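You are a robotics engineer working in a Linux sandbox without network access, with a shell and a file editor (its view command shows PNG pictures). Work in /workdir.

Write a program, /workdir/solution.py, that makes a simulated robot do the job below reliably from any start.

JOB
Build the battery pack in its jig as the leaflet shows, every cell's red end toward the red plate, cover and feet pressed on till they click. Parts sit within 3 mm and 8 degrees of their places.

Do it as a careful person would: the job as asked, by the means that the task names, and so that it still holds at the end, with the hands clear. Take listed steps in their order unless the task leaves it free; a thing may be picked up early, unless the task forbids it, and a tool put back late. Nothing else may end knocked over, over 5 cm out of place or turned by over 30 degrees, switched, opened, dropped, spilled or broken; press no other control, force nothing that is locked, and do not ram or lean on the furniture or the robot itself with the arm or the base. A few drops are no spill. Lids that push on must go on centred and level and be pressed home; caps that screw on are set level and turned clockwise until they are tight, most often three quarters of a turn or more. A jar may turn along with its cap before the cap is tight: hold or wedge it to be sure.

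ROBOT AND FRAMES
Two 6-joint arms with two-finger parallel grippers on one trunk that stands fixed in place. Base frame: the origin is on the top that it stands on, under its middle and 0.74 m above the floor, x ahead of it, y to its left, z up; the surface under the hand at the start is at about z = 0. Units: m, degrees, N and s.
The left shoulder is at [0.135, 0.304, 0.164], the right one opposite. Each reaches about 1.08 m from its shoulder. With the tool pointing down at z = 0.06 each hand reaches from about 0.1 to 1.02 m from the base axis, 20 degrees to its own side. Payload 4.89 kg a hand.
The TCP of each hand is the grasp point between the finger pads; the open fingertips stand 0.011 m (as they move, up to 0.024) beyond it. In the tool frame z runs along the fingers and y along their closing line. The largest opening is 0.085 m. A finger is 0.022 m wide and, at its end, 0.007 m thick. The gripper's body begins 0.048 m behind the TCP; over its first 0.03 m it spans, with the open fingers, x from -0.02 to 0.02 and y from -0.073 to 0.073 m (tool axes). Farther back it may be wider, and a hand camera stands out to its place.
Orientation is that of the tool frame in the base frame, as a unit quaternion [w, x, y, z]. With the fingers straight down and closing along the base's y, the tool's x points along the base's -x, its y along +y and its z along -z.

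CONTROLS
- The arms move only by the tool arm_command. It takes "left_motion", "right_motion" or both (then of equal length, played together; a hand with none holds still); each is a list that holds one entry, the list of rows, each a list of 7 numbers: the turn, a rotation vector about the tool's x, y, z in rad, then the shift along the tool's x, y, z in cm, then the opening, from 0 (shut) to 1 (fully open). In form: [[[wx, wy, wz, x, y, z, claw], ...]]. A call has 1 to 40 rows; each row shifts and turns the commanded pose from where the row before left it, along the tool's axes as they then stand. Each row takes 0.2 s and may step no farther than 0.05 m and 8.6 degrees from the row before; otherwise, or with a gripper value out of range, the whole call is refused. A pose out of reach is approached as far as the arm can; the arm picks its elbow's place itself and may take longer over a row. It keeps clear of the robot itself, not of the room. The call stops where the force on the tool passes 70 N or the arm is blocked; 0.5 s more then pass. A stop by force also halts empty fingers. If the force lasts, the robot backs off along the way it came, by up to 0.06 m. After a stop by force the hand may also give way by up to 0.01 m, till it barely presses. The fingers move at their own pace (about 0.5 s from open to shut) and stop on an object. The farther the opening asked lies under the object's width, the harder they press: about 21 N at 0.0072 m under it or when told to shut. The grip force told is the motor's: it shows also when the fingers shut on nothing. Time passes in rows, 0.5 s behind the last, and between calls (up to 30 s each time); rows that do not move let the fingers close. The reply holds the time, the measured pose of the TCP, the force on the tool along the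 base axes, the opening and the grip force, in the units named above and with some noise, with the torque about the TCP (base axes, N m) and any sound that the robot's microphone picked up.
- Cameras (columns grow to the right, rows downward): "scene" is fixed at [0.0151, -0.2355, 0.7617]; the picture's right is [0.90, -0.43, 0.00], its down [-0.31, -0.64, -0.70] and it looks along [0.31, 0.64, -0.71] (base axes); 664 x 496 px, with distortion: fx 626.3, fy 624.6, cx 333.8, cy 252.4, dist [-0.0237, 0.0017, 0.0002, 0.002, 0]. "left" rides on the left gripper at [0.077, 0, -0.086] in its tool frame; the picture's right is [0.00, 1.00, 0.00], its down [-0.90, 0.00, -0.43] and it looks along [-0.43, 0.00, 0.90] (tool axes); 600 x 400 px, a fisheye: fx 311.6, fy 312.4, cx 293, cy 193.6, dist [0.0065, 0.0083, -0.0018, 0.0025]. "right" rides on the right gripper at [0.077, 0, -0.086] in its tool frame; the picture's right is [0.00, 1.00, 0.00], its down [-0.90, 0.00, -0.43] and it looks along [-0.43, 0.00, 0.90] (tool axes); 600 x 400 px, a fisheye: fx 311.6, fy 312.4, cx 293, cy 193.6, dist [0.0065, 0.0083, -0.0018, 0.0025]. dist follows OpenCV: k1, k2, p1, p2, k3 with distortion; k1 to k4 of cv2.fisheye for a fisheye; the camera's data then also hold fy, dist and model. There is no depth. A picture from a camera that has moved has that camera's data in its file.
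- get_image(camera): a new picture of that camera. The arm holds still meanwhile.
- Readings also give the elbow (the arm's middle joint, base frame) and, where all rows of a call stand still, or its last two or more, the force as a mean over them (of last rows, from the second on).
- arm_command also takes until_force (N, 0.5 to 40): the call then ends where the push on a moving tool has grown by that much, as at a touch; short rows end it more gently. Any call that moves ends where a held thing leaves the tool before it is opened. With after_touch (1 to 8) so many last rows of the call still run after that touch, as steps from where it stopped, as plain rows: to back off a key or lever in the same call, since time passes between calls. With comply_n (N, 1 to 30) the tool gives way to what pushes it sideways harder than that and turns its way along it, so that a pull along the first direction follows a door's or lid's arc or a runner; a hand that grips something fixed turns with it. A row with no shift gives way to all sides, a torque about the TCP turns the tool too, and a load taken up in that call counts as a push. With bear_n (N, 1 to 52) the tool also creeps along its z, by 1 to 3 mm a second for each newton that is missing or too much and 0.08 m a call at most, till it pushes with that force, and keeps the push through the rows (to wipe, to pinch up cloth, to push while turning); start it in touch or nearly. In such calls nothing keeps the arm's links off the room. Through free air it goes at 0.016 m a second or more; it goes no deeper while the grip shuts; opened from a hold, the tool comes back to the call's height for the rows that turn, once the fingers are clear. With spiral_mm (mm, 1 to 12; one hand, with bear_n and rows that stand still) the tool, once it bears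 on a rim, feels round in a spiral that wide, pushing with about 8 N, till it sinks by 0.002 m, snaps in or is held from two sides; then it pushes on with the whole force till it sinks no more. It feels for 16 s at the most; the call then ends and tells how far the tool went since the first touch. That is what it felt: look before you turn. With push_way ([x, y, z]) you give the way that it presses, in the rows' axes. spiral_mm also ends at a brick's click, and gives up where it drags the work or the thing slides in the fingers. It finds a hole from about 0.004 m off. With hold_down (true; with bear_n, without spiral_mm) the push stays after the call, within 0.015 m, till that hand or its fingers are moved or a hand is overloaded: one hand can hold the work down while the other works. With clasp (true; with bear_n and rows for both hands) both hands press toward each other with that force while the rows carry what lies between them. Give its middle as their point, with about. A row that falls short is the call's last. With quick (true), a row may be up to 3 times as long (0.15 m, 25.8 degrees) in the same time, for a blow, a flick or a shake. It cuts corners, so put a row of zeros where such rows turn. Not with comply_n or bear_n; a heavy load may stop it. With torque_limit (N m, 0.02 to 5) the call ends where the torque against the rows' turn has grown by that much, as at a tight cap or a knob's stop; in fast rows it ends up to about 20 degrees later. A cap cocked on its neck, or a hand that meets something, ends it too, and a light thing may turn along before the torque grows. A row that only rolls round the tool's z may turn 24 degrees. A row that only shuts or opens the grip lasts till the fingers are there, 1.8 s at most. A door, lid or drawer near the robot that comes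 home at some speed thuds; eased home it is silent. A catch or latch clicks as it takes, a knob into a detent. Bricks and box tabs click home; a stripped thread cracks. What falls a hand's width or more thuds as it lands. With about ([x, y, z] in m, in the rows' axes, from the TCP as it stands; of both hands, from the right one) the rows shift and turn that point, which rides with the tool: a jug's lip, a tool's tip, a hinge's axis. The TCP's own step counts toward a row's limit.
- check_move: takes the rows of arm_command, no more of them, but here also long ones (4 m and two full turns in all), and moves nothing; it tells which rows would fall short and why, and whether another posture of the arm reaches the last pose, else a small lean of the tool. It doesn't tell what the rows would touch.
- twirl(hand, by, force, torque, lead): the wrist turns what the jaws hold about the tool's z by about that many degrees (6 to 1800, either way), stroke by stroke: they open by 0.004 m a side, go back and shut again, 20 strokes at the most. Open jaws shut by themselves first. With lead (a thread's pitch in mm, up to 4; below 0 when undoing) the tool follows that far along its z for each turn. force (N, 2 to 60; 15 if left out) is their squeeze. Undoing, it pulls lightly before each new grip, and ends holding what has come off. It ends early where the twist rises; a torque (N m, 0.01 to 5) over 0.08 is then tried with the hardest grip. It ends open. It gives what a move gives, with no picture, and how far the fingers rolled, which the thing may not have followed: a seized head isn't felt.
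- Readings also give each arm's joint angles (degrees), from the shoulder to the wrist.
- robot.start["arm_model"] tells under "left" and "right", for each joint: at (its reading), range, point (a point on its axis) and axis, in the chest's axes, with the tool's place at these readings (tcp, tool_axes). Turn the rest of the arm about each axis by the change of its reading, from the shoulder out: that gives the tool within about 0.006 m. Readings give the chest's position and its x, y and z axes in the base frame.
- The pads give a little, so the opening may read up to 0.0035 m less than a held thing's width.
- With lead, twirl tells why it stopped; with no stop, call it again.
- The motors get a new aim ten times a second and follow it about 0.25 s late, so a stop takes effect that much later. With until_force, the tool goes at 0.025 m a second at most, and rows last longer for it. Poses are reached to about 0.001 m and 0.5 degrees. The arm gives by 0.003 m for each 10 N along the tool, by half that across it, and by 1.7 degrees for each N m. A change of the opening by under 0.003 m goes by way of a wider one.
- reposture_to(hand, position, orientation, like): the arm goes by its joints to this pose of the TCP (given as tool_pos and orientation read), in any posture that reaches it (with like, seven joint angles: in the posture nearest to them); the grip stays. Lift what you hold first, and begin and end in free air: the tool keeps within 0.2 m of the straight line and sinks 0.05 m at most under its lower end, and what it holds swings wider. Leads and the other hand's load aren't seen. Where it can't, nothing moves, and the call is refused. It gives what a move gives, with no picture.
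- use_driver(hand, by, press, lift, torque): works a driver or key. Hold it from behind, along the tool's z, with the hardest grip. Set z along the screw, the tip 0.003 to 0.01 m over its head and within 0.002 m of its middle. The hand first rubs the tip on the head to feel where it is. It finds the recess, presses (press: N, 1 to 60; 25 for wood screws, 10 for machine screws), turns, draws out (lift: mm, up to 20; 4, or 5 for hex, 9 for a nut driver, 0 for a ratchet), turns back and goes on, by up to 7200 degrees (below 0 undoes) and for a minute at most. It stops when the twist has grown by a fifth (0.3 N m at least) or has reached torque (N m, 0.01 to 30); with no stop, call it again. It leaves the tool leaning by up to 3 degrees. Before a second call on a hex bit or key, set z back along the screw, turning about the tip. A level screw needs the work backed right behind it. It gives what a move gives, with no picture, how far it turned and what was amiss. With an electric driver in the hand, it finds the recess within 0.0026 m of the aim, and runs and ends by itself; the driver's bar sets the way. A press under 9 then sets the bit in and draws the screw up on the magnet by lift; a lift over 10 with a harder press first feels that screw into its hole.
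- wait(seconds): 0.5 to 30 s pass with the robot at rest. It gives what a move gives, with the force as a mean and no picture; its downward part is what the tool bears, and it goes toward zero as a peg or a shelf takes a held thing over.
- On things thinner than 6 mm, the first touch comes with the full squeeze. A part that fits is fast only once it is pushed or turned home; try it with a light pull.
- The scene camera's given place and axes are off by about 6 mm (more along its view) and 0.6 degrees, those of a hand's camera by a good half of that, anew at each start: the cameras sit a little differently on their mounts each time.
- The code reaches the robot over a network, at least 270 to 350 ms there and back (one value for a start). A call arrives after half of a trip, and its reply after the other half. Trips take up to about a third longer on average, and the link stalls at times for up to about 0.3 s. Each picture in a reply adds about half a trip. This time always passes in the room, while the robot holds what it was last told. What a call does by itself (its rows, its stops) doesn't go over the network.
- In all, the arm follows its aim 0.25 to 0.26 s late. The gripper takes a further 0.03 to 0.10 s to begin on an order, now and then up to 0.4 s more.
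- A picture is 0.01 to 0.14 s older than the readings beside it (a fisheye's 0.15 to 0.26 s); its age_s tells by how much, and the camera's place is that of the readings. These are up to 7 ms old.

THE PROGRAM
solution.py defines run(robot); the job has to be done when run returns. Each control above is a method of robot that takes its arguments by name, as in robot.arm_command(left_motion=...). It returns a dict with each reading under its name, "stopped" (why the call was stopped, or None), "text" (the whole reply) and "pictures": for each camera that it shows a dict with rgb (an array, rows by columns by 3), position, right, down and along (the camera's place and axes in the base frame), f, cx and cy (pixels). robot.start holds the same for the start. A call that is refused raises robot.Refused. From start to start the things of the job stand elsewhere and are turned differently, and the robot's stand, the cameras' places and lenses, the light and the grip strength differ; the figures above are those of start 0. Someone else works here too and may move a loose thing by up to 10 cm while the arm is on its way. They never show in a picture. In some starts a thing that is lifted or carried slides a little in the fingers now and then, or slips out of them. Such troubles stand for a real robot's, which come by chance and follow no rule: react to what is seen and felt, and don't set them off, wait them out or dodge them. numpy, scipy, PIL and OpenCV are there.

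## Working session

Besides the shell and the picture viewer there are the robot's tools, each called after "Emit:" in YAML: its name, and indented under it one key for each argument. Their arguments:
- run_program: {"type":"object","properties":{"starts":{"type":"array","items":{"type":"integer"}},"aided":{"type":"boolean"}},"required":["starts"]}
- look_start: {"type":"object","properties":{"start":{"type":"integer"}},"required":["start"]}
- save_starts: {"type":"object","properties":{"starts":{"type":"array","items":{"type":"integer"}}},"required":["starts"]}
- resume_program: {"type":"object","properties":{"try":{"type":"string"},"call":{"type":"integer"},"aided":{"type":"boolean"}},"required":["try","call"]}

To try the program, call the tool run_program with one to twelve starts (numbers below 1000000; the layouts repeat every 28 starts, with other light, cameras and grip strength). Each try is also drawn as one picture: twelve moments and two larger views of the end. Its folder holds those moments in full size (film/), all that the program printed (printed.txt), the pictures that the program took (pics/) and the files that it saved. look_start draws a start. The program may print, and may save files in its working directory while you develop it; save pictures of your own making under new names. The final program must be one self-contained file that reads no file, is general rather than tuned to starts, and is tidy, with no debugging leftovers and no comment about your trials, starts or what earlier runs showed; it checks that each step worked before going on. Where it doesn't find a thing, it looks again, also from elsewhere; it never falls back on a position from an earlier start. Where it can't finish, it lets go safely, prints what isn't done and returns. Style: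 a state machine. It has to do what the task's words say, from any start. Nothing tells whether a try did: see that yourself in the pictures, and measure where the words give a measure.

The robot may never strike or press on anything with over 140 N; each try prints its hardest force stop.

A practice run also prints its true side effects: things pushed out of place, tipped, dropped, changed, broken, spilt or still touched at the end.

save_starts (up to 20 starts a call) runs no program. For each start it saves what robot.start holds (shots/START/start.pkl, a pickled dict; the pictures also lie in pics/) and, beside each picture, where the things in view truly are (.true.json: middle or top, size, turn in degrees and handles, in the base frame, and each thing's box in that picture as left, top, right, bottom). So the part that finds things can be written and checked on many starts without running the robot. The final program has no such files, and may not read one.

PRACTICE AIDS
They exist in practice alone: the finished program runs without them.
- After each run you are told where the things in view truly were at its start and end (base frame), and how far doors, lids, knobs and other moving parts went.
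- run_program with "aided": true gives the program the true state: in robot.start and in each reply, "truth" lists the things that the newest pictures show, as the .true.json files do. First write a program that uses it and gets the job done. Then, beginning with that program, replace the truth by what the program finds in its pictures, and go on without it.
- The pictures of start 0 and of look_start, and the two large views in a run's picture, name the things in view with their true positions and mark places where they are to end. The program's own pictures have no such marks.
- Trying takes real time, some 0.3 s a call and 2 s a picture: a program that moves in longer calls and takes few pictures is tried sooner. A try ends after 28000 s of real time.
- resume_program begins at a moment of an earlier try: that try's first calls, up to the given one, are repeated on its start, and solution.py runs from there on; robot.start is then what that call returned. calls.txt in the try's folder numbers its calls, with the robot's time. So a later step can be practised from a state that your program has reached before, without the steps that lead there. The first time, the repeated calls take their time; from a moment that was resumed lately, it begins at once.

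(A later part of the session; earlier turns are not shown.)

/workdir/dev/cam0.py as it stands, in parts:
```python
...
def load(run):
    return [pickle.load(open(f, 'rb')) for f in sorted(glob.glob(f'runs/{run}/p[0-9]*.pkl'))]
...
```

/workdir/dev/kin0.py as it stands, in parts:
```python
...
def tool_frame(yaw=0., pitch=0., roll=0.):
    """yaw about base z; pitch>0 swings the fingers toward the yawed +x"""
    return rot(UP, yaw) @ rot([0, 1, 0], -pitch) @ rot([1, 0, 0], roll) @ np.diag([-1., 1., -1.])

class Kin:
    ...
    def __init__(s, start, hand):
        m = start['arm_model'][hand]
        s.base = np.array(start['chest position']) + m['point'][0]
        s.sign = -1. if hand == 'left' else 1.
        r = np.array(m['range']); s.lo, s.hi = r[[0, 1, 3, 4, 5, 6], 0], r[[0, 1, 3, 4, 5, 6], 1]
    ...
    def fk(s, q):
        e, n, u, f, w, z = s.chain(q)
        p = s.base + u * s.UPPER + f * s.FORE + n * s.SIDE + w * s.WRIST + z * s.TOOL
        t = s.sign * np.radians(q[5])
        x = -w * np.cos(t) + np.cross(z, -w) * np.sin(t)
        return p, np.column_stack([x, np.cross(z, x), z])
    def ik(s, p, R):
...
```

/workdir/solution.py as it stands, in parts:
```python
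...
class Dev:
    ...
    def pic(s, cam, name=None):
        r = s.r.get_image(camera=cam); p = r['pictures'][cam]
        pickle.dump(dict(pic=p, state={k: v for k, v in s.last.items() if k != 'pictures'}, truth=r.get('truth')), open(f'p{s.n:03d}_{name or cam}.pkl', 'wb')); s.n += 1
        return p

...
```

View /workdir/view/a.png

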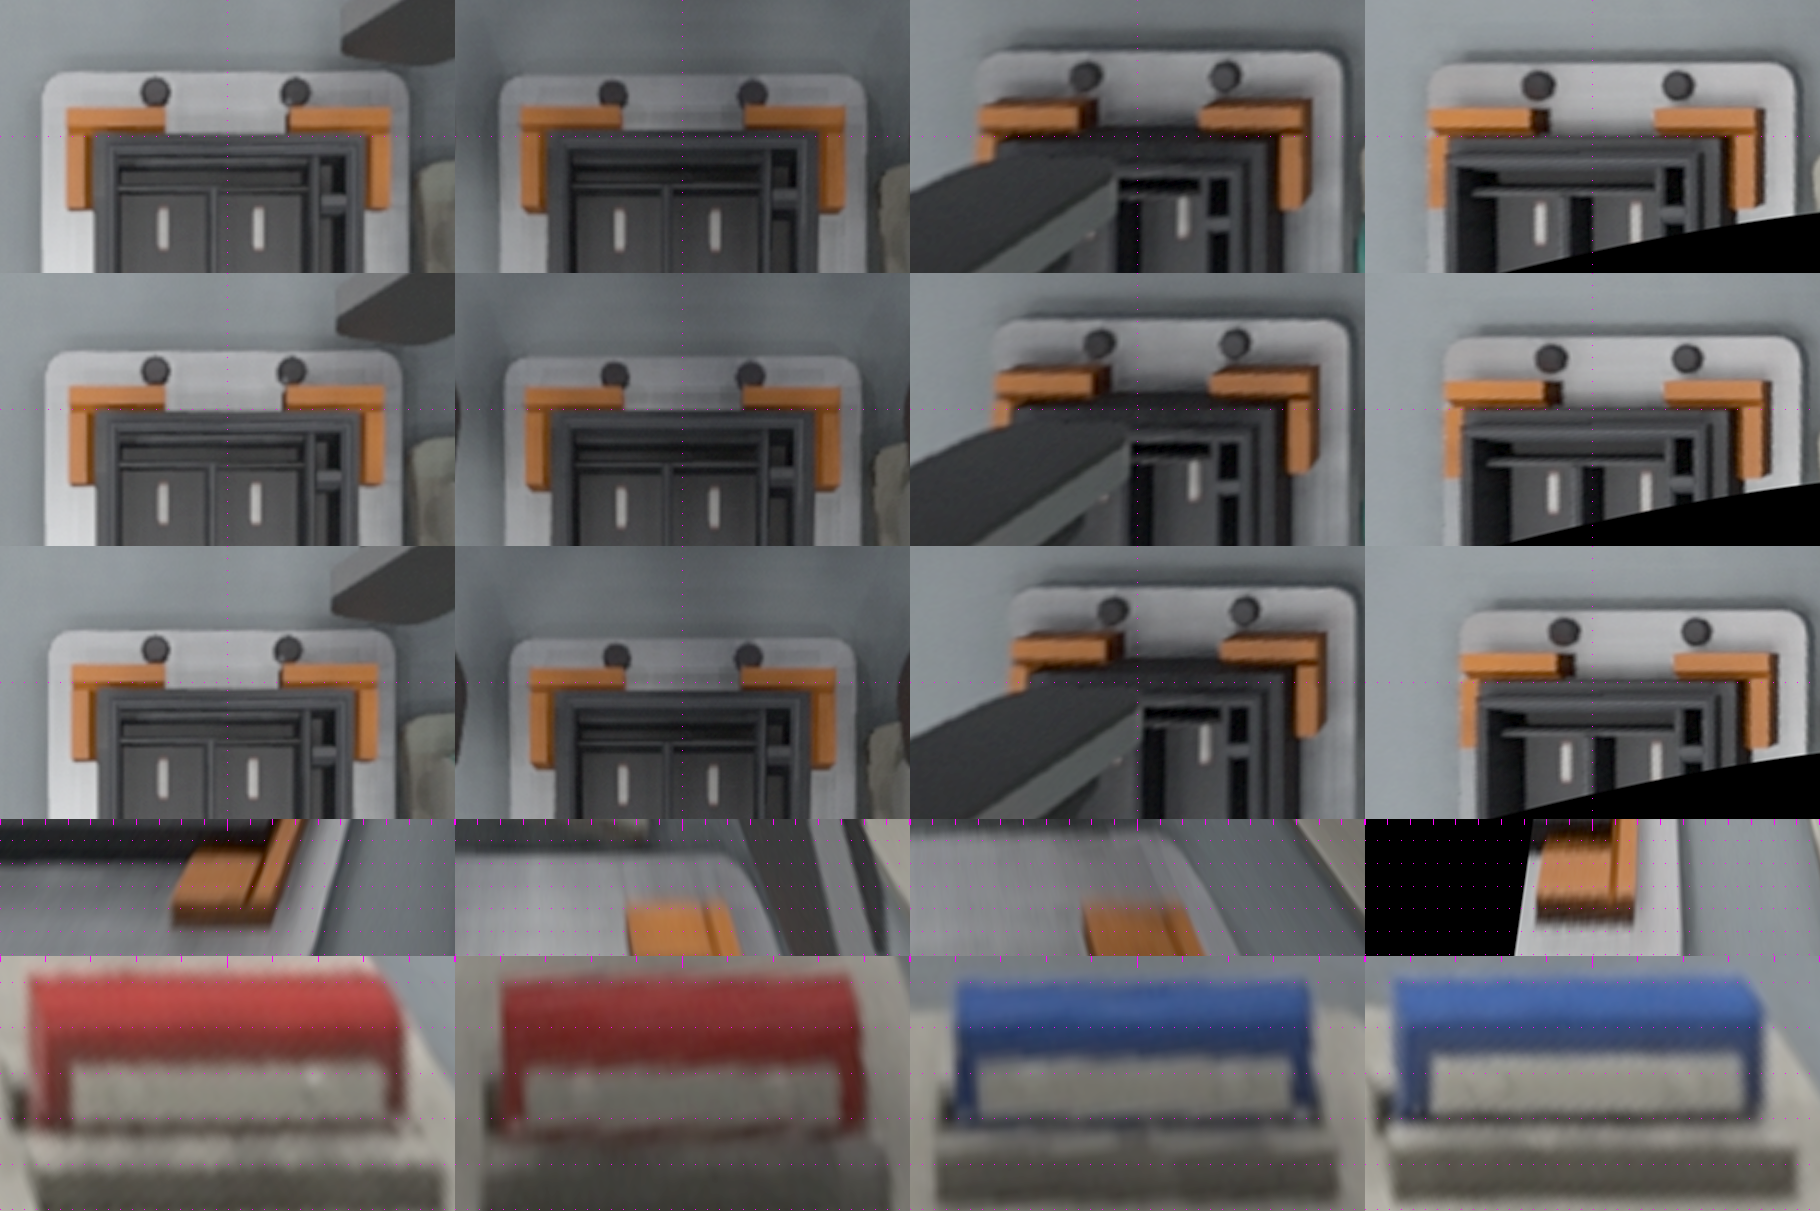

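```bash
mkdir -p /workdir/src; cd /workdir/src; cat > a_geometry.py <<'E'
"""Builds the six-cell battery pack in its jig, as the leaflet shows.

Poses are 4 x 4 matrices in metres; the dimensions of parts are written in millimetres.
"""
from dataclasses import dataclass, field
from enum import Enum, auto
from itertools import product

import cv2
import numpy as np
from scipy.ndimage import gaussian_filter1d
from scipy.optimize import least_squares
from scipy.spatial.transform import Rotation

MM = 0.001
X, Y, Z = np.eye(3)


class Trouble(Exception):
    """A step did not go as planned."""


# ---------------------------------------------------------------- geometry

def shift(offset):
    offset = np.asarray(offset, float)
    pose = np.tile(np.eye(4), offset.shape[:-1] + (1, 1))
    pose[..., :3, 3] = offset
    return pose


def twist(step):
    """The pose of a shift (first three numbers) and a rotation vector (last three)."""
    step = np.asarray(step, float)
    pose = shift(step[..., :3])
    pose[..., :3, :3] = Rotation.from_rotvec(step[..., 3:]).as_matrix()
    return pose


def untwist(pose):
    return np.concatenate([pose[..., :3, 3], Rotation.from_matrix(pose[..., :3, :3]).as_rotvec()], -1)


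def turn(axis, degrees):
    vector = np.radians(np.asarray(degrees, float))[..., None] * axis
    return twist(np.concatenate([0 * vector, vector], -1))


def inverse(pose):
    back = pose.copy()
    back[..., :3, :3] = np.swapaxes(pose[..., :3, :3], -1, -2)
    back[..., :3, 3] = -(pose[..., :3, :3] * pose[..., :3, 3:]).sum(-2)
    return back


def carry(pose, points):
    return np.asarray(points) @ pose[:3, :3].T + pose[:3, 3]


def nudge(pose, step):
    """Shifts a pose and turns it about its own origin, both along the base axes."""
    return shift(pose[:3, 3]) @ twist(step) @ shift(-pose[:3, 3]) @ pose


def difference(goal, pose):
    """The step that nudges pose onto goal."""
    angles = Rotation.from_matrix(goal[:3, :3] @ pose[:3, :3].T).as_rotvec()
    return np.r_[goal[:3, 3] - pose[:3, 3], angles]


def raised(pose, height):
    return shift(np.asarray(height)[..., None] * Z) @ pose


def norm(vectors):
    return np.linalg.norm(vectors, axis=-1)


def unit(vectors):
    return vectors / (norm(vectors)[..., None] + 1e-12)


def dot(a, b):
    return (a * b).sum(-1)


def capsule_gaps(first, second):
    """Gaps between capsules, each given as (one end, other end, radius)."""
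    (a0, a1, ra), (b0, b1, rb) = first, second
    u, v, w = a1 - a0, b1 - b0, a0 - b0
    uu, vv, uv, uw, vw = dot(u, u), dot(v, v), dot(u, v), dot(u, w), dot(v, w)
    s = np.clip((uv * vw - uw * vv) / (uu * vv - uv * uv + 1e-12), 0, 1)
    t = np.clip((uv * s + vw) / vv, 0, 1)
    s = np.clip((uv * t - uw) / uu, 0, 1)
    return norm(w + u * s[..., None] - v * t[..., None]) - ra - rb


class Boxes:
    """A set of oriented boxes; the poses may have leading batch axes."""
    SIGNS = np.array(list(product((-1, 1), repeat=3)))

    def __init__(self, poses, halves):
        self.poses, self.halves = poses, halves

    @classmethod
    def spanning(cls, *spans):
        """Boxes given as (x from, x to, y from, y to, z from, z to) in millimetres."""
        spans = np.array(spans, float).reshape(-1, 3, 2) * MM
        return cls(shift(spans.mean(-1)), abs(spans[..., 1] - spans[..., 0]) / 2)

    def __add__(self, other):
        return Boxes(np.concatenate([self.poses, other.poses]), np.concatenate([self.halves, other.halves]))

    def at(self, pose):
        return Boxes(pose[..., None, :, :] @ self.poses, self.halves)

    def grown(self, margin):
        return Boxes(self.poses, self.halves + margin)

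    def corners(self):
        local = self.SIGNS * self.halves[:, None]
        points = local @ np.swapaxes(self.poses[..., :3, :3], -1, -2) + self.poses[..., None, :3, 3]
        return points.reshape(points.shape[:-3] + (-1, 3))

    def gap(self, other):
        """A lower bound of the distance to another set; negative where they overlap."""
        relative = inverse(other.poses) @ self.poses[..., None, :, :]
        axes, offset = relative[..., :3, :3], relative[..., :3, 3]
        mine, theirs = self.halves[:, None], other.halves
        along_theirs = abs(offset) - theirs - (abs(axes) * mine[..., None, :]).sum(-1)
        along_mine = abs((axes * offset[..., None]).sum(-2)) - mine - (abs(axes) * theirs[..., None]).sum(-2)
        return np.maximum(along_theirs.max(-1), along_mine.max(-1)).min((-1, -2))

    def local(self, points):
        return np.einsum('...mi,mij->...mj', points[..., None, :] - self.poses[:, :3, 3], self.poses[:, :3, :3])

    def distance(self, points):
        beyond = abs(self.local(points)) - self.halves
        return (norm(np.maximum(beyond, 0)) + np.minimum(beyond.max(-1), 0)).min(-1)

    def hide(self, eye, points):
        """Which points have a box between them and the eye."""
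        start = self.local(eye)
        way = self.local(points) - start + 1e-12
        a, b = (-self.halves - start) / way, (self.halves - start) / way
        enters, leaves = np.minimum(a, b).max(-1), np.maximum(a, b).min(-1)
        return ((enters < leaves) & (enters < 1) & (leaves > 0)).any(-1)


E
cat > b_arm.py <<'E'
# ---------------------------------------------------------------- arms

WIDEST = 0.085
DOWN = turn(Y, 180)
CAMERA = np.array([0.077, 0, -0.086])
CLAW_WIDTHS = ((0, 0.008, 0.0207, 0.0429, 0.0644, 0.0725, WIDEST), (0, 0.1, 0.25, 0.5, 0.75, 0.85, 1))
PARKED = {'left': (30, -15, 50, 35, 90, 30), 'right': (5, -20, 112, 92, 90, 5)}


def fingertip(opening):
    """How far the fingertips stand beyond the tool's centre point; they swing on an arc."""
    return np.sqrt(0.0575 ** 2 - (opening / 2 - 0.0057) ** 2) - 0.0331


def hand_boxes(opening):
    inner, tip = opening / 2 / MM, fingertip(opening) / MM
    spans = [(-38, 38, -43, 43, -150, -62), (30, 98, -22, 22, -118, -80)]
    for side in (-1, 1):
        spans += [(-11, 11, side * inner, side * (inner + 7.5), tip - 19, tip),
                  (-11, 11, side * inner, side * (inner + 15), tip - 39, tip - 19),
                  (-20, 20, side * inner, side * (inner + 32), -80, tip - 39)]
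    return Boxes.spanning(*spans)


class Linkage:
    """Closed-form kinematics of one arm, elbow up. Joints are in degrees and may come in batches."""
    UPPER, FORE, SIDE, WRIST, TOOL = 0.425, 0.392, 0.134, 0.1, 0.242
    MOVING = [0, 1, 3, 4, 5, 6]
    # From the base to the fingers: each link's radius, and the radius that the robot keeps clear.
    RADII = np.array([75, 60, 60, 50, 55, 40, 42, 42, 42, 42, 24, 18, 18, 5, 5, 5, 5]) * MM
    GUARDS = np.array([92, 71, 70, 62, 67, 50, 66, 52, 52, 63, 25, 30, 30, 10, 10, 10, 10]) * MM
    OWN_PAIRS = np.array([(a, b) for a in range(6, 17) for b in range(6 if a > 9 else 4 if a > 6 else 3)]).T

    def __init__(self, start, side):
        model = start['arm_model'][side]
        self.base = np.array(start['chest position']) + model['point'][0]
        self.sign = -1 if side == 'left' else 1
        self.low, self.high = np.array(model['range'])[self.MOVING].T

    def plane(self, azimuth):
        """The arm's outward direction and the normal of the plane that it folds in."""
        c, s = np.cos(azimuth), np.sin(azimuth)
        return np.stack([c, s, 0 * c], -1), self.sign * np.stack([-s, c, 0 * c], -1)

    def skeleton(self, joints):
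        """The plane's normal, the elbow, the three wrist points and the tool's pose."""
        a = np.radians(np.moveaxis(np.asarray(joints, float), -1, 0))
        out, normal = self.plane(self.sign * a[0])
        a = a[..., None]

        def leaning(angle):
            return out * np.sin(angle) + Z * np.cos(angle)

        fold = np.pi / 2 + a[1] + a[2] - a[3]
        elbow = self.base + leaning(a[1]) * self.UPPER
        first = elbow + leaning(a[1] + a[2]) * self.FORE
        second = first + normal * self.SIDE
        third = second + leaning(fold) * self.WRIST
        z = leaning(fold + np.pi / 2) * np.sin(a[4]) + normal * np.cos(a[4])
        x = -leaning(fold) * np.cos(a[5]) - np.cross(z, leaning(fold)) * np.sin(self.sign * a[5])
        tool = shift(third + z * self.TOOL)
        tool[..., :3, :3] = np.stack([x, np.cross(z, x), z], -1)
        return normal, elbow, first, second, third, tool

    def tool(self, joints):
        return self.skeleton(joints)[-1]

    def joints(self, tool):
        """Not a number where the pose is out of reach."""
        x, z = tool[..., :3, 0], tool[..., :3, 2]
        third = tool[..., :3, 3] - z * self.TOOL - self.base
        with np.errstate(invalid='ignore'):
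            azimuth = np.arctan2(third[..., 1], third[..., 0]) - self.sign * np.arcsin(self.SIDE / norm(third[..., :2]))
            out, normal = self.plane(azimuth)
            fold = np.arctan2(dot(z, out), z[..., 2]) % (2 * np.pi) - np.pi / 2
            wrist = out * np.sin(fold)[..., None] + Z * np.cos(fold)[..., None]
            second = third - wrist * self.WRIST
            far, up = dot(second, out), second[..., 2]
            bend = np.arccos((far ** 2 + up ** 2 - self.UPPER ** 2 - self.FORE ** 2) / (2 * self.UPPER * self.FORE))
        lift = np.arctan2(far, up) - np.arctan2(self.FORE * np.sin(bend), self.UPPER + self.FORE * np.cos(bend))
        roll = np.arctan2(-dot(x, np.cross(z, wrist)), -dot(x, wrist))
        return np.degrees(np.stack([self.sign * azimuth, lift, bend, np.pi / 2 + lift + bend - fold,
                                    np.arccos(np.clip(dot(z, normal), -1, 1)), self.sign * roll], -1))

    def links(self, joints, opening):
        """The two ends of each link's capsule."""
        n, elbow, first, second, third, tool = self.skeleton(joints)
        base, wrist, z = self.base + 0 * n, unit(third - second), tool[..., :3, 2]
        half, tip = opening / 2, fingertip(opening)
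        ends = [(base - Z * 0.16, base - Z * 0.13), (base - Z * 0.1, base + Z * 0.02),
                (base + n * 0.038, base + n * 0.158), (base + n * 0.138, elbow + n * 0.138),
                (elbow + n * 0.027, elbow + n * 0.147), (elbow + n * 0.007, first + n * 0.007),
                (first - n * 0.013, first + n * 0.127), (second - wrist * 0.01, second + wrist * 0.11),
                (third - z * 0.02, third + z * 0.06)]
        hand = [((0, 0, -0.16), (0, 0, -0.085)), ((0.04, 0, -0.1), (0.08, 0, -0.095))]
        hand += [((0, s * 0.045, -0.075), (0, s * (half + 0.014), tip - 0.05)) for s in (-1, 1)]
        hand += [((x, s * (half + 0.004), tip - 0.04), (x, s * (half + 0.004), tip - 0.004))
                 for s in (-1, 1) for x in (-0.007, 0.007)]
        ends += [tuple(tool[..., :3, :] @ np.r_[point, 1] for point in pair) for pair in hand]
        return np.stack([a for a, _ in ends], -2), np.stack([b for _, b in ends], -2)

    def travel_left(self, joints):
        """The room left to the joints' ends and to a stretched or folded wrist or elbow, as a length."""
        spare = np.minimum(joints - self.low, self.high - joints).min(-1)
        spare = np.minimum(spare, np.minimum(joints[..., 2] - 12, 60 - abs(joints[..., 4] - 90)))
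        return np.nan_to_num(spare, nan=-1000) * 0.003


class Link:
    """The line to the robot; keeps the newest readings and the clicks heard."""

    def __init__(self, robot):
        self.robot, self.readings, self.clicks = robot, robot.start, 0

    def call(self, control, **arguments):
        try:
            reply = getattr(self.robot, control)(**arguments)
        except self.robot.Refused as refusal:
            raise Trouble(f'{control} was refused: {refusal}')
        if 'left_tool_pos' in reply:
            self.readings = reply
            self.clicks += 'click' in reply['text']
        return reply


class Arm:
    """One arm with its gripper and camera."""

    def __init__(self, link, side):
        self.link, self.side = link, side
        self.linkage = Linkage(link.readings, side)
        self.aim = self.pose
        self.opening = min(self.width, WIDEST)
        self.camera = Camera(link.readings['pictures'][side])
        self.load = None

    def reading(self, name):
        return np.array(self.link.readings[f'{self.side}_{name}'], float)

    @property
    def pose(self):
        pose = shift(self.reading('tool_pos'))
        pose[:3, :3] = Rotation.from_quat(np.roll(self.reading('orientation'), -1)).as_matrix()
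        return pose

    @property
    def joints(self):
        return self.reading('joint angles')[Linkage.MOVING]

    @property
    def width(self):
        return float(self.reading('gripper_width'))

    def rows(self, poses):
        poses = np.array([self.aim, *poses])
        steps = untwist(inverse(poses[:-1]) @ poses[1:])
        claw = np.full((len(steps), 1), np.interp(self.opening, *CLAW_WIDTHS))
        return np.hstack([steps[:, 3:], steps[:, :3] * 100, claw]).tolist()

    def play(self, poses, rest=0, free=True, **options):
        """Runs the tool through the poses. Returns why it was stopped, if it was."""
        poses = list(poses) + [poses[-1]] * rest
        for first in range(0, len(poses), 40):
            batch = poses[first:first + 40]
            reply = self.link.call('arm_command', **{f'{self.side}_motion': [self.rows(batch)]}, **options)
            error = difference(self.pose, batch[-1])
            if reply['stopped'] or norm(error[:3]) > 0.012:
                self.aim = self.pose
                return reply['stopped'] or 'the arm fell short'
            self.aim = nudge(batch[-1], error * (0.3 if free and rest else 0))
        return None

    def line(self, goal, step):
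        way = difference(goal, self.aim)
        count = int(np.ceil(max(norm(way[:3]) / step, norm(way[3:]) / np.radians(6), 0.1)))
        return [nudge(self.aim, way * (i + 1) / count) for i in range(count)]

    def follow(self, poses, rest=2):
        stopped = self.play(poses, rest)
        if stopped:
            raise Trouble(f'the {self.side} arm was stopped: {stopped}')

    def slide(self, goal, step=0.02, rest=2):
        self.follow(self.line(goal, step), rest)

    def feel(self, goal, force, step):
        """Moves in a straight line until the push has grown by force. Tells whether it has."""
        return self.play(self.line(goal, step), free=False, until_force=force) is not None

    def settle(self, goal, tolerance, lever=0.02):
        """Corrects the pose until the level error, also at lever from the tool, is within tolerance."""
        scatter = np.random.default_rng(0).normal(size=(12, 6)) * np.r_[[0.15 * MM] * 3, [0.001] * 3]
        for attempt, dither in enumerate(scatter):
            error = difference(goal, self.pose)
            off = max(norm(error[:2]), abs(error[2]) / 2, norm(error[3:]) * lever)
            if off < tolerance * (1 + attempt / 10):
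                return
            self.slide(nudge(goal, dither), rest=1)

    def set_opening(self, opening):
        self.opening = float(np.clip(opening, 0, WIDEST))
        self.play([self.aim], rest=2, free=False)

    def reaches(self, poses):
        """Asks the robot itself whether it would follow the poses."""
        reply = self.link.call('check_move', **{f'{self.side}_motion': [self.rows(poses)]})
        return 'fall short' not in reply['text']

    def picture(self):
        data = self.link.call('get_image', camera=self.side)['pictures'][self.side]
        return Picture(data, self.camera, hand_boxes(self.width).at(self.pose))


E
cat > c_vision.py <<'E'
# ---------------------------------------------------------------- pictures

# Log ratios of red and of blue to green, relative to the bench.
HUES = {'red': (1.05, -0.08), 'orange': (0.6, -0.6), 'yellow': (0.23, -1.04), 'green': (-0.35, -0.32),
        'teal': (-0.71, -0.11), 'blue': (-0.27, 0.55)}
# The mix of red, green and blue that steps up by about one at the edge of each colour.
MIXES = {'red': (1.6, -1.6, 0), 'yellow': (0.6, 0.6, -1.2), 'green': (-4, 8, -4), 'teal': (-2, 2, 0),
         'blue': (-1.3, -1, 2.3), 'white': (0.7, 0.7, 0.7), 'black': (-0.6, -0.6, -0.6)}


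class Camera:
    """What is learnt about a camera: its colour of the bench and how it sits on its mount."""

    def __init__(self, data):
        self.grey = np.median(data['rgb'].reshape(-1, 3), 0).astype(np.float32) + 4
        self.mount = np.eye(4)


class Picture:
    """A fisheye picture with its camera's pose; blind is what stands in the way."""

    def __init__(self, data, camera, blind):
        self.data, self.camera, self.blind = data, camera, blind
        self.rgb = (data['rgb'].astype(np.float32) + 4) / camera.grey
        u, _, vt = np.linalg.svd(np.column_stack([data['right'], data['down'], data['along']]))
        self.given = shift(data['position'])
        self.given[:3, :3] = u @ vt

    @property
    def pose(self):
        return self.given @ self.camera.mount

    @property
    def eye(self):
        return self.pose[:3, 3]

    def pixel_size(self, point):
        return norm(point - self.eye) / self.data['f']

    def pixels(self, points):
        local, lens = carry(inverse(self.pose), points), self.data
        radius = norm(local[..., :2]) + 1e-12
        angle = np.arctan2(radius, local[..., 2])
        scale = angle * np.polyval([*lens['dist'][::-1], 1], angle ** 2) / radius
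        return local[..., :2] * scale[..., None] * (lens['f'], lens['fy']) + (lens['cx'], lens['cy'])

    def frames(self, points):
        size = np.array(self.rgb.shape[1::-1])
        pixels = self.pixels(points)
        return ((pixels > 3) & (pixels < size - 4)).all(-1) & (norm(pixels - size / 2) < 0.56 * size[0])

    def shows(self, points):
        return self.frames(points) & ~self.blind.grown(1.5 * MM).hide(self.eye, points)

    def colours(self, points):
        """The colours at a table (rows by columns) of points."""
        pixels = self.pixels(points).astype(np.float32)
        return cv2.remap(self.rgb, pixels, None, cv2.INTER_CUBIC, borderMode=cv2.BORDER_REPLICATE).clip(0.01)


def likeness(rgb, colour):
    """From 0 to 1, how much the colours look like the named one."""
    light = rgb.mean(-1)
    ratios = np.log(rgb[..., ::2] / rgb[..., 1:2])
    if colour in HUES:
        hue = np.array(HUES[colour])
        strength = ratios @ hue / dot(hue, hue)
        astray = np.arccos(np.clip(unit(ratios) @ unit(hue), -1, 1))
        return np.clip(strength / 0.8, 0, 1) * np.clip(2 - astray / 0.3, 0, 1) * (light > 0.15)
    plain = np.clip(2 - norm(ratios) / 0.22, 0, 1)
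    return plain * np.clip((light - 1.05) / 0.3 if colour == 'white' else (0.8 - light) / 0.45, 0, 1)


def sheet(frame, x_span, y_span, height, step):
    """A table of points on a level plane of the frame."""
    x, y = np.meshgrid(np.arange(*x_span, step), np.arange(*y_span, step), indexing='ij')
    return carry(frame, np.stack([x, y, np.full_like(x, height)], -1))


class Patch:
    """A convex piece of a part that has one colour: a box, or a cylinder round one of the box's axes."""

    def __init__(self, colour, span, round_axis=None):
        self.colour = colour
        box = Boxes.spanning(span)
        self.centre, self.half = box.poses[0, :3, 3], box.halves[0]
        shape = Boxes.SIGNS
        if round_axis is not None:
            angles = np.linspace(0, 2 * np.pi, 32, endpoint=False)
            shape = np.roll([(end, np.cos(a), np.sin(a)) for end in (-1, 1) for a in angles], round_axis, -1)
        self.vertices = self.centre + shape * self.half

    def outline(self, pose, eye):
        """Points along the outline as the eye sees it, and the outward direction at each."""
        vertices, centre = carry(pose, self.vertices), carry(pose, self.centre)
        ahead = unit(centre - eye)
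        across = np.linalg.svd(ahead[None])[2][1:]
        flat = (vertices - eye) @ across.T / ((vertices - eye) @ ahead)[:, None]
        ring = vertices[cv2.convexHull(np.float32(flat * 1000), returnPoints=False)[:, 0]]
        points, outward = [], []
        for a, b in zip(ring, np.roll(ring, -1, 0)):
            count = int(np.clip(round(norm(b - a) / (1.2 * MM)), 1, 24))
            normal = unit(np.cross(a - eye, b - eye))
            points += [a + (b - a) * (i + 1) / (count + 1) for i in range(count)]
            outward += [normal * np.sign(normal @ (a - centre))] * count
        return np.array(points), np.array(outward)


def edge_profiles(kind, pose, picture, reach, blind):
    """For the part's visible outline points: how they move with its pose, and how strong an edge lies
    at each offset across the outline."""
    offsets = np.arange(-reach, reach + 1e-9, 0.1 * MM)
    blur = 0.7 * picture.pixel_size(pose[:3, 3]) / (0.1 * MM)
    motions, strengths = [np.zeros((0, 6))], [np.zeros((0, len(offsets)))]
    for patch in kind.patches:
        points, outward = patch.outline(pose, picture.eye)
        seen = picture.shows(points - outward * MM) & picture.shows(points + outward * MM)
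        seen &= kind.exposes(patch, pose, picture.eye, points, outward)
        if blind is not None:
            seen &= ~blind.hide(picture.eye, points - outward * 0.5 * MM)
        if not seen.any():
            continue
        points, outward = points[seen], outward[seen]
        profile = picture.colours(points[:, None] + outward[:, None] * offsets[:, None]) @ MIXES[patch.colour]
        drop = -gaussian_filter1d(profile, blur, order=1, mode='nearest') * blur * 4.5
        strengths.append(np.clip(drop / np.maximum(drop.max(1, keepdims=True), 0.45), -0.5, 1))
        motions.append(np.hstack([outward, np.cross(points - pose[:3, 3], outward)]))
    return np.vstack(motions), offsets, np.vstack(strengths)


def fit(kind, pose, pictures, spread, blind=None):
    """Moves the part's model onto the edges in the pictures.

    spread is a 6 x n matrix whose columns are the ways that the part may be off, one deviation each.
    Returns the pose and, from 0 to 1, how much of the outline was found.
    """
    first, total = pose, np.zeros(spread.shape[1])
    pixel = min(picture.pixel_size(pose[:3, 3]) for picture in pictures)
    slack = 2 * np.sqrt((spread[:3] ** 2).sum(1).max() + (spread[3:] ** 2).sum(1).max() * kind.half.max() ** 2)
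    random = np.random.default_rng(0)
    for coarse in (True, False, False):
        reach = 4 * pixel + coarse * min(slack, 0.015)
        found = [edge_profiles(kind, pose, picture, reach, blind) for picture in pictures]
        motions, offsets = np.vstack([f[0] for f in found]) @ spread, found[0][1]
        strengths = np.vstack([f[2] for f in found])
        if len(motions) < 12:
            return first, 0.0
        step = np.zeros_like(total)
        if coarse:
            scatter = np.eye(len(step))
            for blur in (3, 2, 1.5, 1, 0.7, 0.5):
                trials = random.multivariate_normal(step, scatter, 500)
                worth = strength_at(gaussian_filter1d(strengths.clip(0), blur * pixel / (0.1 * MM)), offsets,
                                    trials @ motions.T).mean(-1) - 0.002 * dot(trials, trials)
                best = trials[np.argsort(-worth)[:40]]
                step, scatter = best[:10].mean(0), np.cov(best.T) + 1e-3 * np.eye(len(step))
        for _ in range(6):
            expected = motions @ step
            near = strengths * np.exp(-((offsets - expected[:, None]) / (2.5 * pixel)) ** 2)
            peaks = np.clip(near - 0.7 * near.max(1, keepdims=True), 0, None) * strengths.clip(0) + 1e-9
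            edges = peaks @ offsets / peaks.sum(1)
            weights = near.max(1).clip(0) ** 2 / (1 + ((edges - expected) / pixel) ** 2) / pixel ** 2
            step = np.linalg.solve(motions.T * weights @ motions + np.eye(len(step)),
                                   motions.T * weights @ edges - total)
        total = total + step
        pose = nudge(first, spread @ total)
    return pose, float(strength_at(strengths, offsets, motions @ step).clip(0).mean())


def strength_at(strengths, offsets, where):
    index = np.rint((where - offsets[0]) / (offsets[1] - offsets[0])).astype(int)
    return strengths[np.arange(len(strengths)), index.clip(0, len(offsets) - 1)]


def looseness(frame, millimetres, degrees):
    """The spread of a pose along and about the axes of a frame."""
    spread = np.kron(np.eye(2), frame[:3, :3]) * np.r_[np.array(millimetres) * MM, np.radians(degrees)]
    return spread[:, norm(spread.T) > 0]


E
cd /workdir; python3 - <<'E'
import sys; sys.path.insert(0,'dev')
from kin0 import *
st=pickle.load(open('shots/0/start.pkl','rb')); K=Kin(st,'right')
print(K.ik(np.array([0.38,-0.25,0.3]),tool_frame(0)), K.fk(np.array([5,-20,112,92,90,5.])))
import re
print(open('runs/007_start0/printed.txt').read()[-1500:])
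E
```

```text
[  6.2571275  -21.37235957 113.98570253  92.61334296  90.
   6.2571275 ] (array([ 0.39330561, -0.25621893,  0.30778876]), array([[-1.00000000e+00, -3.98949494e-33,  1.16661915e-16],
       [ 0.00000000e+00,  1.00000000e+00,  7.16728326e-17],
       [-5.56625823e-17,  7.16728326e-17, -1.00000000e+00]]))
e tool changed by as much as was asked; the commanded pose now lies on the row's line, as far along as the tool got F [-0.1, -0.3, 0.5] w 0.0725 0.0 t 233.8 {'stopped in row 24 (right hand)': "the force on the tool changed by as much as was asked; the commanded pose now lies on the row's line, as far along as the tool got"}
touch 0.85 [0.1492, 0.1005, 0.0153] [-0.61, -0.37, 0.75] 0.0725
go r [0.15  0.1   0.035] err [ 0.3  1.4 -0.3] [-0.11  0.11  0.  ]  F [-0.6, 0.0, 0.8] w 0.0725 0.2 t 236.1 
time: 236.1
left_tool_pos: [0.1786, 0.1984, 0.6508]
left_orientation: [0.0, 0.0, 1.0, 0.0]
left_contact_force: [0.2, 0.0, 0.5]
left_torque: [0.02, 0.0, 0.02]
left_gripper_width: 0.0853
left_gripper_force: 0.0
left_joint angles: [29.6, -15.6, 0.0, 51.0, 35.4, 90.0, 29.6]
left_elbow: [-0.0434, 0.4706, 0.5744]
right_tool_pos: [0.1503, 0.1014, 0.0347]
right_orientation: [-0.001, 0.0, 1.0, -0.001]
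right_contact_force: [-0.6, 0.0, 0.8]
right_torque: [0.01, -0.01, 0.01]
right_gripper_width: 0.0725
right_gripper_force: 0.2
right_joint angles: [65.5, 19.9, 0.0, 117.0, 136.8, 90.0, 65.5]
right_elbow: [0.1119, -0.2866, 0.5642]
right joints allow a turn about the tool's z of: [110.0, -240.0]
chest position: [-0.0001, 0.0001, 0.1641]
chest axes: [[1.0, 0.0, 0.0], [0.0, 1.0, 0.0], [0.0, 0.0, 1.0]]
jgo r [0.33 0.3  0.12] err [ 0.6 -2.4 -0. ] [ 0.24 -0.4   0.08]  F [0.3, 0.3, 0.6] w 0.0083 0.1 t 239.2 
jgo r [0.33 0.3  0.12] err [0.3 0.2 1. ] [-0.08  0.24  0.  ]  F [0.3, 0.8, 0.2] w 0.0471 0.1 t 261.9 
```

```bash
cd /workdir/src; python3 - <<'E'
s=open('c_vision.py').read()
s=s.replace('''    """A convex piece of a part that has one colour: a box, or a cylinder round one of the box's axes."""

    def __init__(self, colour, span, round_axis=None):
        self.colour = colour
        box = Boxes.spanning(span)
        self.centre, self.half = box.poses[0, :3, 3], box.halves[0]
''','''    """A convex piece of a part that has one colour: a box, or a cylinder round one of the box's axes."""

    def __init__(self, colour, span, round_axis=None):
        self.colour, self.box = colour, Boxes.spanning(span)
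        self.centre, self.half = self.box.poses[0, :3, 3], self.box.halves[0]
''')
s=s.replace('''        vertices, centre = carry(pose, self.vertices), carry(pose, self.centre)
''','''        vertices = carry(pose, self.vertices)
        if self.colour == 'white' and self.half.all():
            vertices = vertices[np.argsort(Boxes.SIGNS @ pose[2, :3])[4:]]  # only the upper face is bright
        centre = vertices.mean(0)
''')
s=s.replace('''        seen &= kind.exposes(patch, pose, picture.eye, points, outward)
''','''        for other in kind.patches:
            if other is not patch and other.colour == patch.colour:
                seen &= ~other.box.at(pose).hide(picture.eye, 2 * (points + outward * MM) - picture.eye)
''')
open('c_vision.py','w').write(s)
E
cat > d_parts.py <<'E'
# ---------------------------------------------------------------- the kit
# The jig's frame lies on the bench under the middle of the shell: x toward the channel at the back,
# y toward the black plate. A part's frame lies in its middle, with y along it and z up.

@dataclass
class Pinch:
    """A family of grasps. The fingers close along the part's y turned by an azimuth and lean about that line."""
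    azimuths: tuple
    width: float
    depth: float
    leans: tuple
    gap: float
    corner: float = 0
    cost: float = 0

    def grips(self, top):
        """The tool's poses in the part's frame, and a cost for each."""
        azimuth, lean = np.array(list(product(self.azimuths, self.leans)), float).T
        height = top - (self.depth - 4 * abs(np.sin(np.radians(lean)))) * MM
        aside = -self.corner * MM * np.clip(lean / 20, -1, 1)
        tips = shift(height[:, None] * Z) @ turn(Z, azimuth) @ turn(Y, lean) @ shift(aside[:, None] * X)
        return tips @ DOWN @ shift(-fingertip(self.width * MM) * Z), self.cost + (lean / 20) ** 2


@dataclass(eq=False)
class Kind:
    """A sort of part. The first patch is the one that it is spotted by."""
    name: str
    size: tuple
    stands: float
    patches: list
    pinches: list
    symmetries: np.ndarray
    drop: float

    def __post_init__(self):
        self.half = np.array(self.size) * MM / 2
        self.box = Boxes(np.eye(4)[None], self.half[None])


def plate(colour):
    frame = [(-2, 2, -20, 20, 4.2, 9.2), (-2, 2, -20, -17.5, -9.2, 9.2), (-2, 2, 17.5, 20, -9.2, 9.2)]
    pinches = [Pinch((90, 270), 4.5, 8.5, LEANS, 6), Pinch((0, 180), 40, 7.5, LEANS, 3.5, cost=4)]
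    return Kind(f'{colour} plate', (4.5, 40, 18.4), 4, [Patch(colour, span) for span in frame], pinches,
                turn(Z, (0, 180)), drop=5)


LEANS = tuple(range(-40, 41, 5))
PLATES = {colour: plate(colour) for colour in ('black', 'red', 'yellow', 'blue')}
FUSE = Kind('fuse', (4.2, 24, 18), 4, [Patch('white', (-2.1, 2.1, -12, 12, -9, 9))],
            [Pinch((90, 270), 4.2, 8.5, LEANS, 6)], turn(Z, (0, 180)), drop=7)
BOARD = Kind('board', (4, 130, 16.5), 4,
             [Patch('white', (-2.2, 2.2, 20.2, 50.2, 8.25, 14.75)), Patch('green', (-0.8, 0.8, -65, 65, -8.25, 8.25))],
             [Pinch((90, 270), 4, 8.5, LEANS, 6)], turn(Z, (0,)), drop=7)
CELL = Kind('cell', (18.4, 65, 18.4), 4,
            [Patch('teal', (-9.2, 9.2, -23.5, 32.5, -9.2, 9.2), 1), Patch('red', (-9.2, 9.2, -32.5, -23.5, -9.2, 9.2), 1)],
            [Pinch((0, 180), 65, 7, LEANS[2:-2], 5, corner=4)], turn(Y, range(-30, 31, 10)), drop=12)
COVER = Kind('cover', (59, 236, 12.9), 0,
             [Patch('white', (-23.3, 11, -75.3, 55, 6.55, 6.55)), Patch('white', (15.25, 27.45, 50.65, 88.95, 6.55, 6.55)),
              Patch('black', (18.35, 24.35, 53.8, 85.8, 6.55, 6.55))],
             [Pinch((90, 270), 59, 9.5, LEANS[3:-3], 6)], turn(Z, (0,)), drop=0)
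FOOT = Kind('foot', (13, 13, 11), 0, [Patch('black', (-6.5, 6.5, -6.5, 6.5, -5.5, 5.5), 2)],
            [Pinch(tuple(range(0, 360, 20)), 13, 6.5, LEANS[::2], 5, corner=7)], turn(Z, range(0, 360, 40)), drop=1)

FLOOR, LEDGE = 7.75, 15.5
ROWS, BAYS = (7.3, -14.3), (72.8, 0, -72.8)
MARKS = [(np.array([row, bay + along, FLOOR]) * MM, along < 0) for row in ROWS for bay in BAYS for along in (-25.4, 25.4)]
SHELL = Boxes.spanning((-41, 41, -133, 133, 0, 9), (-36, 36, -125, 125, 0, 12), (-29.5, 29.5, -118, 118, 0, LEDGE),
                       (-26.3, -24, -115, 115, 0, 20), (24, 26.3, -115, 115, 0, 20),
                       (-26.3, 26.3, -115, -112.5, 0, 20), (-26.3, 26.3, 112.5, 115, 0, 20),
                       (-4.5, -2.5, -106, 106, 0, 16.5), (17, 18.7, -113, 113, 0, 17.8))
SOCKETS = [np.array([-7.65, y, 6.45 + 5.5]) * MM for y in (98, -98)]


@dataclass(eq=False)
class Part:
    kind: Kind
    pose: np.ndarray

    @property
    def box(self):
        return self.kind.box.at(self.pose)


@dataclass(eq=False)
class Seat:
    """Where a part belongs, in the jig's frame; rim is the height at which it begins to be guided."""
    name: str
    kind: Kind
    pose: np.ndarray
    rim: float
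    part: Part = None


def seats():
    """The places in the leaflet's order."""
    def seat(name, kind, x, y, rim, yaw=0, floor=FLOOR):
        return Seat(name, kind, shift([x * MM, y * MM, floor * MM + kind.half[2]]) @ turn(Z, yaw), rim * MM)

    slots = {'black': 109.2, 'red': -109.2, 'yellow': -36.4, 'blue': 36.4}
    places = [seat(f'{colour} plate', PLATES[colour], -3.5, y, 20, yaw=90) for colour, y in slots.items()]
    places += [seat('board', BOARD, 21.3, 34.45, 20), seat('fuse', FUSE, 21.3, -68.65, 20)]
    places += [seat(f'{name} cell {i + 1}', CELL, row, bay, 20)
               for name, row in zip(('back', 'front'), ROWS) for i, bay in enumerate(BAYS)]
    places += [seat('cover', COVER, 0, 0, 31, floor=LEDGE)]
    top = LEDGE + COVER.size[2]
    return places + [seat(f'foot {i + 1}', FOOT, -7.65, y, top + 3, floor=top) for i, y in enumerate((98, -98))]


# ---------------------------------------------------------------- finding things

BENCH = (-0.2, 0.284), (-0.24, 0.328)


def spot_jig(picture):
    """The jig's rough pose in a wide picture, and how well the picture agrees."""
    step, reach = 2 * MM, 0.14
    x, y = abs(sheet(np.eye(4), (-reach, reach + 1e-6), (-reach, reach + 1e-6), 0, step)[..., :2] / MM).transpose(2, 0, 1)
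    shell = (x < 30) & (y < 118)
    brackets = (x < 36) & (y < 125) & (x > 14) & (y > 102) & ~shell
    plate = (x < 41) & (y < 133) & ~shell & ~brackets
    points = sheet(np.eye(4), (-0.1, 0.8), (-0.5, 1.0), 0.012, step)
    rgb, shown = picture.colours(points), picture.shows(points)
    orange, black = (np.float32(likeness(rgb, colour) * shown) for colour in ('orange', 'black'))
    best = (0.0, np.eye(4))
    for yaw in range(-90, 90, 2):
        spin = cv2.getRotationMatrix2D(((len(x) - 1) / 2,) * 2, yaw, 1)
        corners, body = (cv2.warpAffine(np.float32(mask), spin, x.shape)
                         for mask in (brackets / brackets.sum(), shell / shell.sum() - plate / plate.sum()))
        score = np.sqrt(cv2.filter2D(orange, -1, corners).clip(0) * cv2.filter2D(black, -1, body).clip(0))
        place = points[np.unravel_index(score.argmax(), score.shape)] * (1, 1, 0)
        best = max(best, (float(score.max()), shift(place) @ turn(Z, yaw)), key=lambda found: found[0])
    return best[1], best[0]


def find_marks(picture, jig, reach):
    """The plus and minus marks on the shell's floor: (mark, pixel) for each that is clearly seen."""
    step, found = 0.2 * MM, []
    x, y = abs(np.mgrid[-30:31, -30:31] * step)
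    minus = (x < MM) & (y < 4.5 * MM)
    for mark, is_plus in MARKS:
        centre = carry(jig, mark)
        if not picture.shows(carry(jig, mark + Boxes.SIGNS * (5 * MM, 5 * MM, 0))).all():
            continue
        extent = (30 + round(reach / step)) * step
        points = sheet(jig @ shift(mark), (-extent, extent + 1e-6), (-extent, extent + 1e-6), 0, step)
        paint = np.float32(picture.colours(points) @ ((1, -0.5, -0.5) if is_plus else (0, 0.5, 0.5)))
        shape = cv2.GaussianBlur(np.float32(minus | minus.T if is_plus else minus), (0, 0),
                                 0.7 * picture.pixel_size(centre) / step)
        match = cv2.matchTemplate(paint, shape, cv2.TM_CCOEFF_NORMED)
        i, j = np.unravel_index(match.argmax(), match.shape)
        if match[i, j] > 0.8 and 0 < min(i, j) and max(i, j) < len(match) - 1:
            fine = [(a - c) / (2 * (a - 2 * b + c)) for a, b, c in (match[i - 1:i + 2, j], match[i, j - 1:j + 2])]
            found.append((mark, picture.pixels(points[i + 30, j + 30] + jig[:3, :2] @ fine * step)))
    return found


def adjust(jig, pictures, reach, cameras=()):
    """Fits the jig's pose, and the mounts of the given cameras, to the marks in the pictures.

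    Returns the pose, the number of marks found and their median miss in pixels.
    """
    sightings = [(picture, *map(np.array, zip(*marks))) for picture in pictures
                 if (marks := find_marks(picture, jig, reach))]
    if not sightings:
        return jig, 0, np.inf
    mounts = [camera.mount for camera in cameras]
    scale = np.r_[[reach] * 2, 0.02, np.tile([4 * MM] * 3 + [0.008] * 3, len(cameras))]

    def placed(guess):
        guess = guess * scale
        for camera, mount, step in zip(cameras, mounts, guess[3:].reshape(-1, 6)):
            camera.mount = mount @ twist(step)
        return nudge(jig, [guess[0], guess[1], 0, 0, 0, guess[2]])

    def misses(guess):
        pose = placed(guess)
        return np.concatenate([(picture.pixels(carry(pose, marks)) - pixels).ravel()
                               for picture, marks, pixels in sightings] + [0.2 * guess])

    best = least_squares(misses, 0 * scale, loss='soft_l1', f_scale=0.3).x
    errors = misses(best)[:-len(best)]
    return placed(best), len(errors) // 2, float(np.median(abs(errors)))


def blobs(picture, frame, spans, height, colour):
    """The middle, direction in degrees, length and width of each patch of the colour on a level plane."""
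    points = sheet(frame, *spans, height, 0.8 * MM)
    mask = likeness(picture.colours(points), colour) > 0.5
    mask[mask] = picture.shows(points[mask])
    count, labels, stats, _ = cv2.connectedComponentsWithStats(np.uint8(mask), connectivity=4)
    for label in np.flatnonzero(stats[1:, cv2.CC_STAT_AREA] > 40) + 1:
        cloud = points[labels == label]
        spreads, axes = np.linalg.eigh(np.cov(cloud[:, :2].T))
        yield cloud.mean(0), np.degrees(np.arctan2(axes[1, 1], axes[0, 1])), *np.sqrt(12 * spreads[::-1])


def spot(kind, picture, frame, spans):
    """The parts of a kind that stand as delivered within the spans of the frame: (pose, score) for each."""
    key, found = kind.patches[0], []
    middle = kind.stands * MM + kind.half[2]
    for centre, direction, length, width in blobs(picture, frame, spans, middle + key.centre[2], key.colour):
        if not (0.7 < length / (2 * key.half[1]) < 1.3 + 0.004 / key.half[1]
                and 0.5 < width / (2 * key.half[0]) < 1.3 + 0.004 / key.half[0]):
            continue
        fits = []
        for yaw in (90,) if len(kind.symmetries) > 1 and kind is not CELL else (90, 270):
            guess = shift(centre) @ turn(Z, direction + yaw) @ shift(-key.centre)
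            fits.append(fit(kind, guess, [picture], looseness(guess, (2, 2, 0), (0, 0, min(4, 100 / kind.size[1])))))
        found.append(max(fits, key=lambda result: result[1]))
    return found


E
cat > /workdir/dev/build.py <<'E'
import sys,glob
parts=sorted(glob.glob('/workdir/src/[a-z]_*.py'))
src=''.join(open(p).read() for p in parts)
open('/workdir/dev/core.py','w').write(src)
out=src+''.join('\n\n'+open(p).read() for p in sys.argv[1:])
open('/workdir/solution.py','w').write(out.rstrip()+'\n')
E
cd /workdir; python3 dev/build.py; cat > dev/vis.py <<'E'
import sys,pickle,glob,json,time; sys.path.insert(0,'/workdir/dev')
from core import *
def save(name, rgb): cv2.imwrite(f'/workdir/view/{name}.png', np.ascontiguousarray(rgb[..., ::-1]))
def show(pic,k=1): return cv2.resize((255*np.clip(pic.rgb*0.55,0,1)**0.75).astype(np.uint8),None,fx=k,fy=k,interpolation=cv2.INTER_CUBIC)
def draw(im,pic,kind,pose,k=1,col=(255,0,255)):
    for p in kind.patches:
        for u in pic.pixels(p.outline(pose,pic.eye)[0]): cv2.circle(im,tuple(np.int32((u+0.5)*k)),1 if k>2 else 0,col,-1)
def crop(pic,kind,poses,size=300,txt=''):
    c=pic.pixels(poses[0][:3,3]); r=max(kind.half.max()*1.25,0.016)/pic.pixel_size(poses[0][:3,3]); k=size/2/r
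    M=np.array([[k,0,size/2-k*c[0]],[0,k,size/2-k*c[1]]]); im=cv2.warpAffine(show(pic),M,(size,size),flags=cv2.INTER_CUBIC)
    for pose,col in zip(poses,[(255,0,255),(0,255,0),(255,255,0)]):
        for p in kind.patches:
            for u in pic.pixels(p.outline(pose,pic.eye)[0]): cv2.circle(im,tuple(np.int32(np.rint(M@[*u,1]))),1,col,-1)
    cv2.putText(im,txt,(2,14),0,0.45,(255,255,0)); return im
def tile(ims,n=6,name='a'):
    ims=list(ims); ims+=[ims[0]*0]*(-len(ims)%n); save(name,np.vstack([np.hstack(ims[i:i+n]) for i in range(0,len(ims),n)]))
def yaw(T): return np.degrees(np.arctan2(T[1,0],T[0,0]))
def pose_of(st,h):
    T=shift(st[h+'_tool_pos']); T[:3,:3]=Rotation.from_quat(np.roll(st[h+'_orientation'],-1)).as_matrix(); return T
KINDS=[*PLATES.values(),FUSE,BOARD,CELL,COVER,FOOT]
E
cat > dev/u1.py <<'E'
from vis import *
for s in range(28):
    st=pickle.load(open(f'shots/{s}/start.pkl','rb')); o=[]
    for h in('left','right'):
        t=time.time(); p=Picture(st['pictures'][h],Camera(st['pictures'][h]),hand_boxes(0.085).at(pose_of(st,h))); J,sc=spot_jig(p)
        o.append(f'{h} {sc:.2f} {J[:2,3].round(3)} {yaw(J):.0f} marks {[adjust(J@turn(Z,a),[p],0.005)[1] for a in (0,180)]} {time.time()-t:.1f}s')
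    print(s,*o)
E
python3 dev/u1.py
```

```text
0 left 0.00 [0. 0.] 0 marks [0, 0] 4.0s right 0.00 [0. 0.] 0 marks [0, 0] 3.8s
1 left 0.00 [0. 0.] 0 marks [0, 0] 3.8s right 0.00 [0. 0.] 0 marks [0, 0] 3.8s
2 left 0.00 [0. 0.] 0 marks [0, 0] 3.7s right 0.00 [0. 0.] 0 marks [0, 0] 3.5s
3 left 0.00 [0. 0.] 0 marks [0, 0] 3.5s right 0.00 [0. 0.] 0 marks [0, 0] 3.7s
4 left 0.00 [0. 0.] 0 marks [0, 0] 3.6s right 0.00 [0. 0.] 0 marks [0, 0] 3.6s
5 left 0.00 [0. 0.] 0 marks [0, 0] 3.7s right 0.00 [0. 0.] 0 marks [0, 0] 3.5s
6 left 0.00 [0. 0.] 0 marks [0, 0] 3.3s right 0.00 [0. 0.] 0 marks [0, 0] 3.4s
7 left 0.00 [0. 0.] 0 marks [0, 0] 3.6s right 0.00 [0. 0.] 0 marks [0, 0] 3.6s
8 left 0.00 [0. 0.] 0 marks [0, 0] 3.5s right 0.00 [0. 0.] 0 marks [0, 0] 3.6s
9 left 0.00 [0. 0.] 0 marks [0, 0] 3.7s right 0.00 [0. 0.] 0 marks [0, 0] 3.5s
10 left 0.00 [0. 0.] 0 marks [0, 0] 3.5s right 0.00 [0. 0.] 0 marks [0, 0] 3.7s
11 left 0.00 [0. 0.] 0 marks [0, 0] 3.6s right 0.00 [0. 0.] 0 marks [0, 0] 3.6s
12 left 0.00 [0. 0.] 0 marks [0, 0] 3.7s right 0.00 [0. 0.] 0 marks [0, 0] 3.7s
13 left 0.00 [0. 0.] 0 marks [0, 0] 3.5s right 0.00 [0. 0.] 0 marks [0, 0] 3.6s
14 left 0.00 [0. 0.] 0 marks [0, 0] 3.6s right 0.00 [0. 0.] 0 marks [0, 0] 3.3s
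15 left 0.00 [0. 0.] 0 marks [0, 0] 3.3s right 0.00 [0. 0.] 0 marks [0, 0] 3.4s
16 left 0.00 [0. 0.] 0 marks [0, 0] 3.5s right 0.00 [0. 0.] 0 marks [0, 0] 3.5s
17 left 0.00 [0. 0.] 0 marks [0, 0] 3.4s right 0.00 [0. 0.] 0 marks [0, 0] 3.5s
18 left 0.00 [0. 0.] 0 marks [0, 0] 3.4s right 0.00 [0. 0.] 0 marks [0, 0] 3.3s
19 left 0.00 [0. 0.] 0 marks [0, 0] 3.5s right 0.00 [0. 0.] 0 marks [0, 0] 3.5s
20 left 0.00 [0. 0.] 0 marks [0, 0] 3.5s right 0.00 [0. 0.] 0 marks [0, 0] 3.5s
21 left 0.00 [0. 0.] 0 marks [0, 0] 3.5s right 0.00 [0. 0.] 0 marks [0, 0] 3.6s
22 left 0.00 [0. 0.] 0 marks [0, 0] 3.3s right 0.00 [0. 0.] 0 marks [0, 0] 3.4s
23 left 0.00 [0. 0.] 0 marks [0, 0] 3.4s right 0.00 [0. 0.] 0 marks [0, 0] 3.4s
24 left 0.00 [0. 0.] 0 marks [0, 0] 3.5s right 0.00 [0. 0.] 0 marks [0, 0] 3.3s
25 left 0.00 [0. 0.] 0 marks [0, 0] 3.4s right 0.00 [0. 0.] 0 marks [0, 0] 3.4s
26 left 0.00 [0. 0.] 0 marks [0, 0] 3.4s right 0.00 [0. 0.] 0 marks [0, 0] 3.4s
27 left 0.00 [0. 0.] 0 marks [0, 0] 3.2s right 0.00 [0. 0.] 0 marks [0, 0] 3.3s
```

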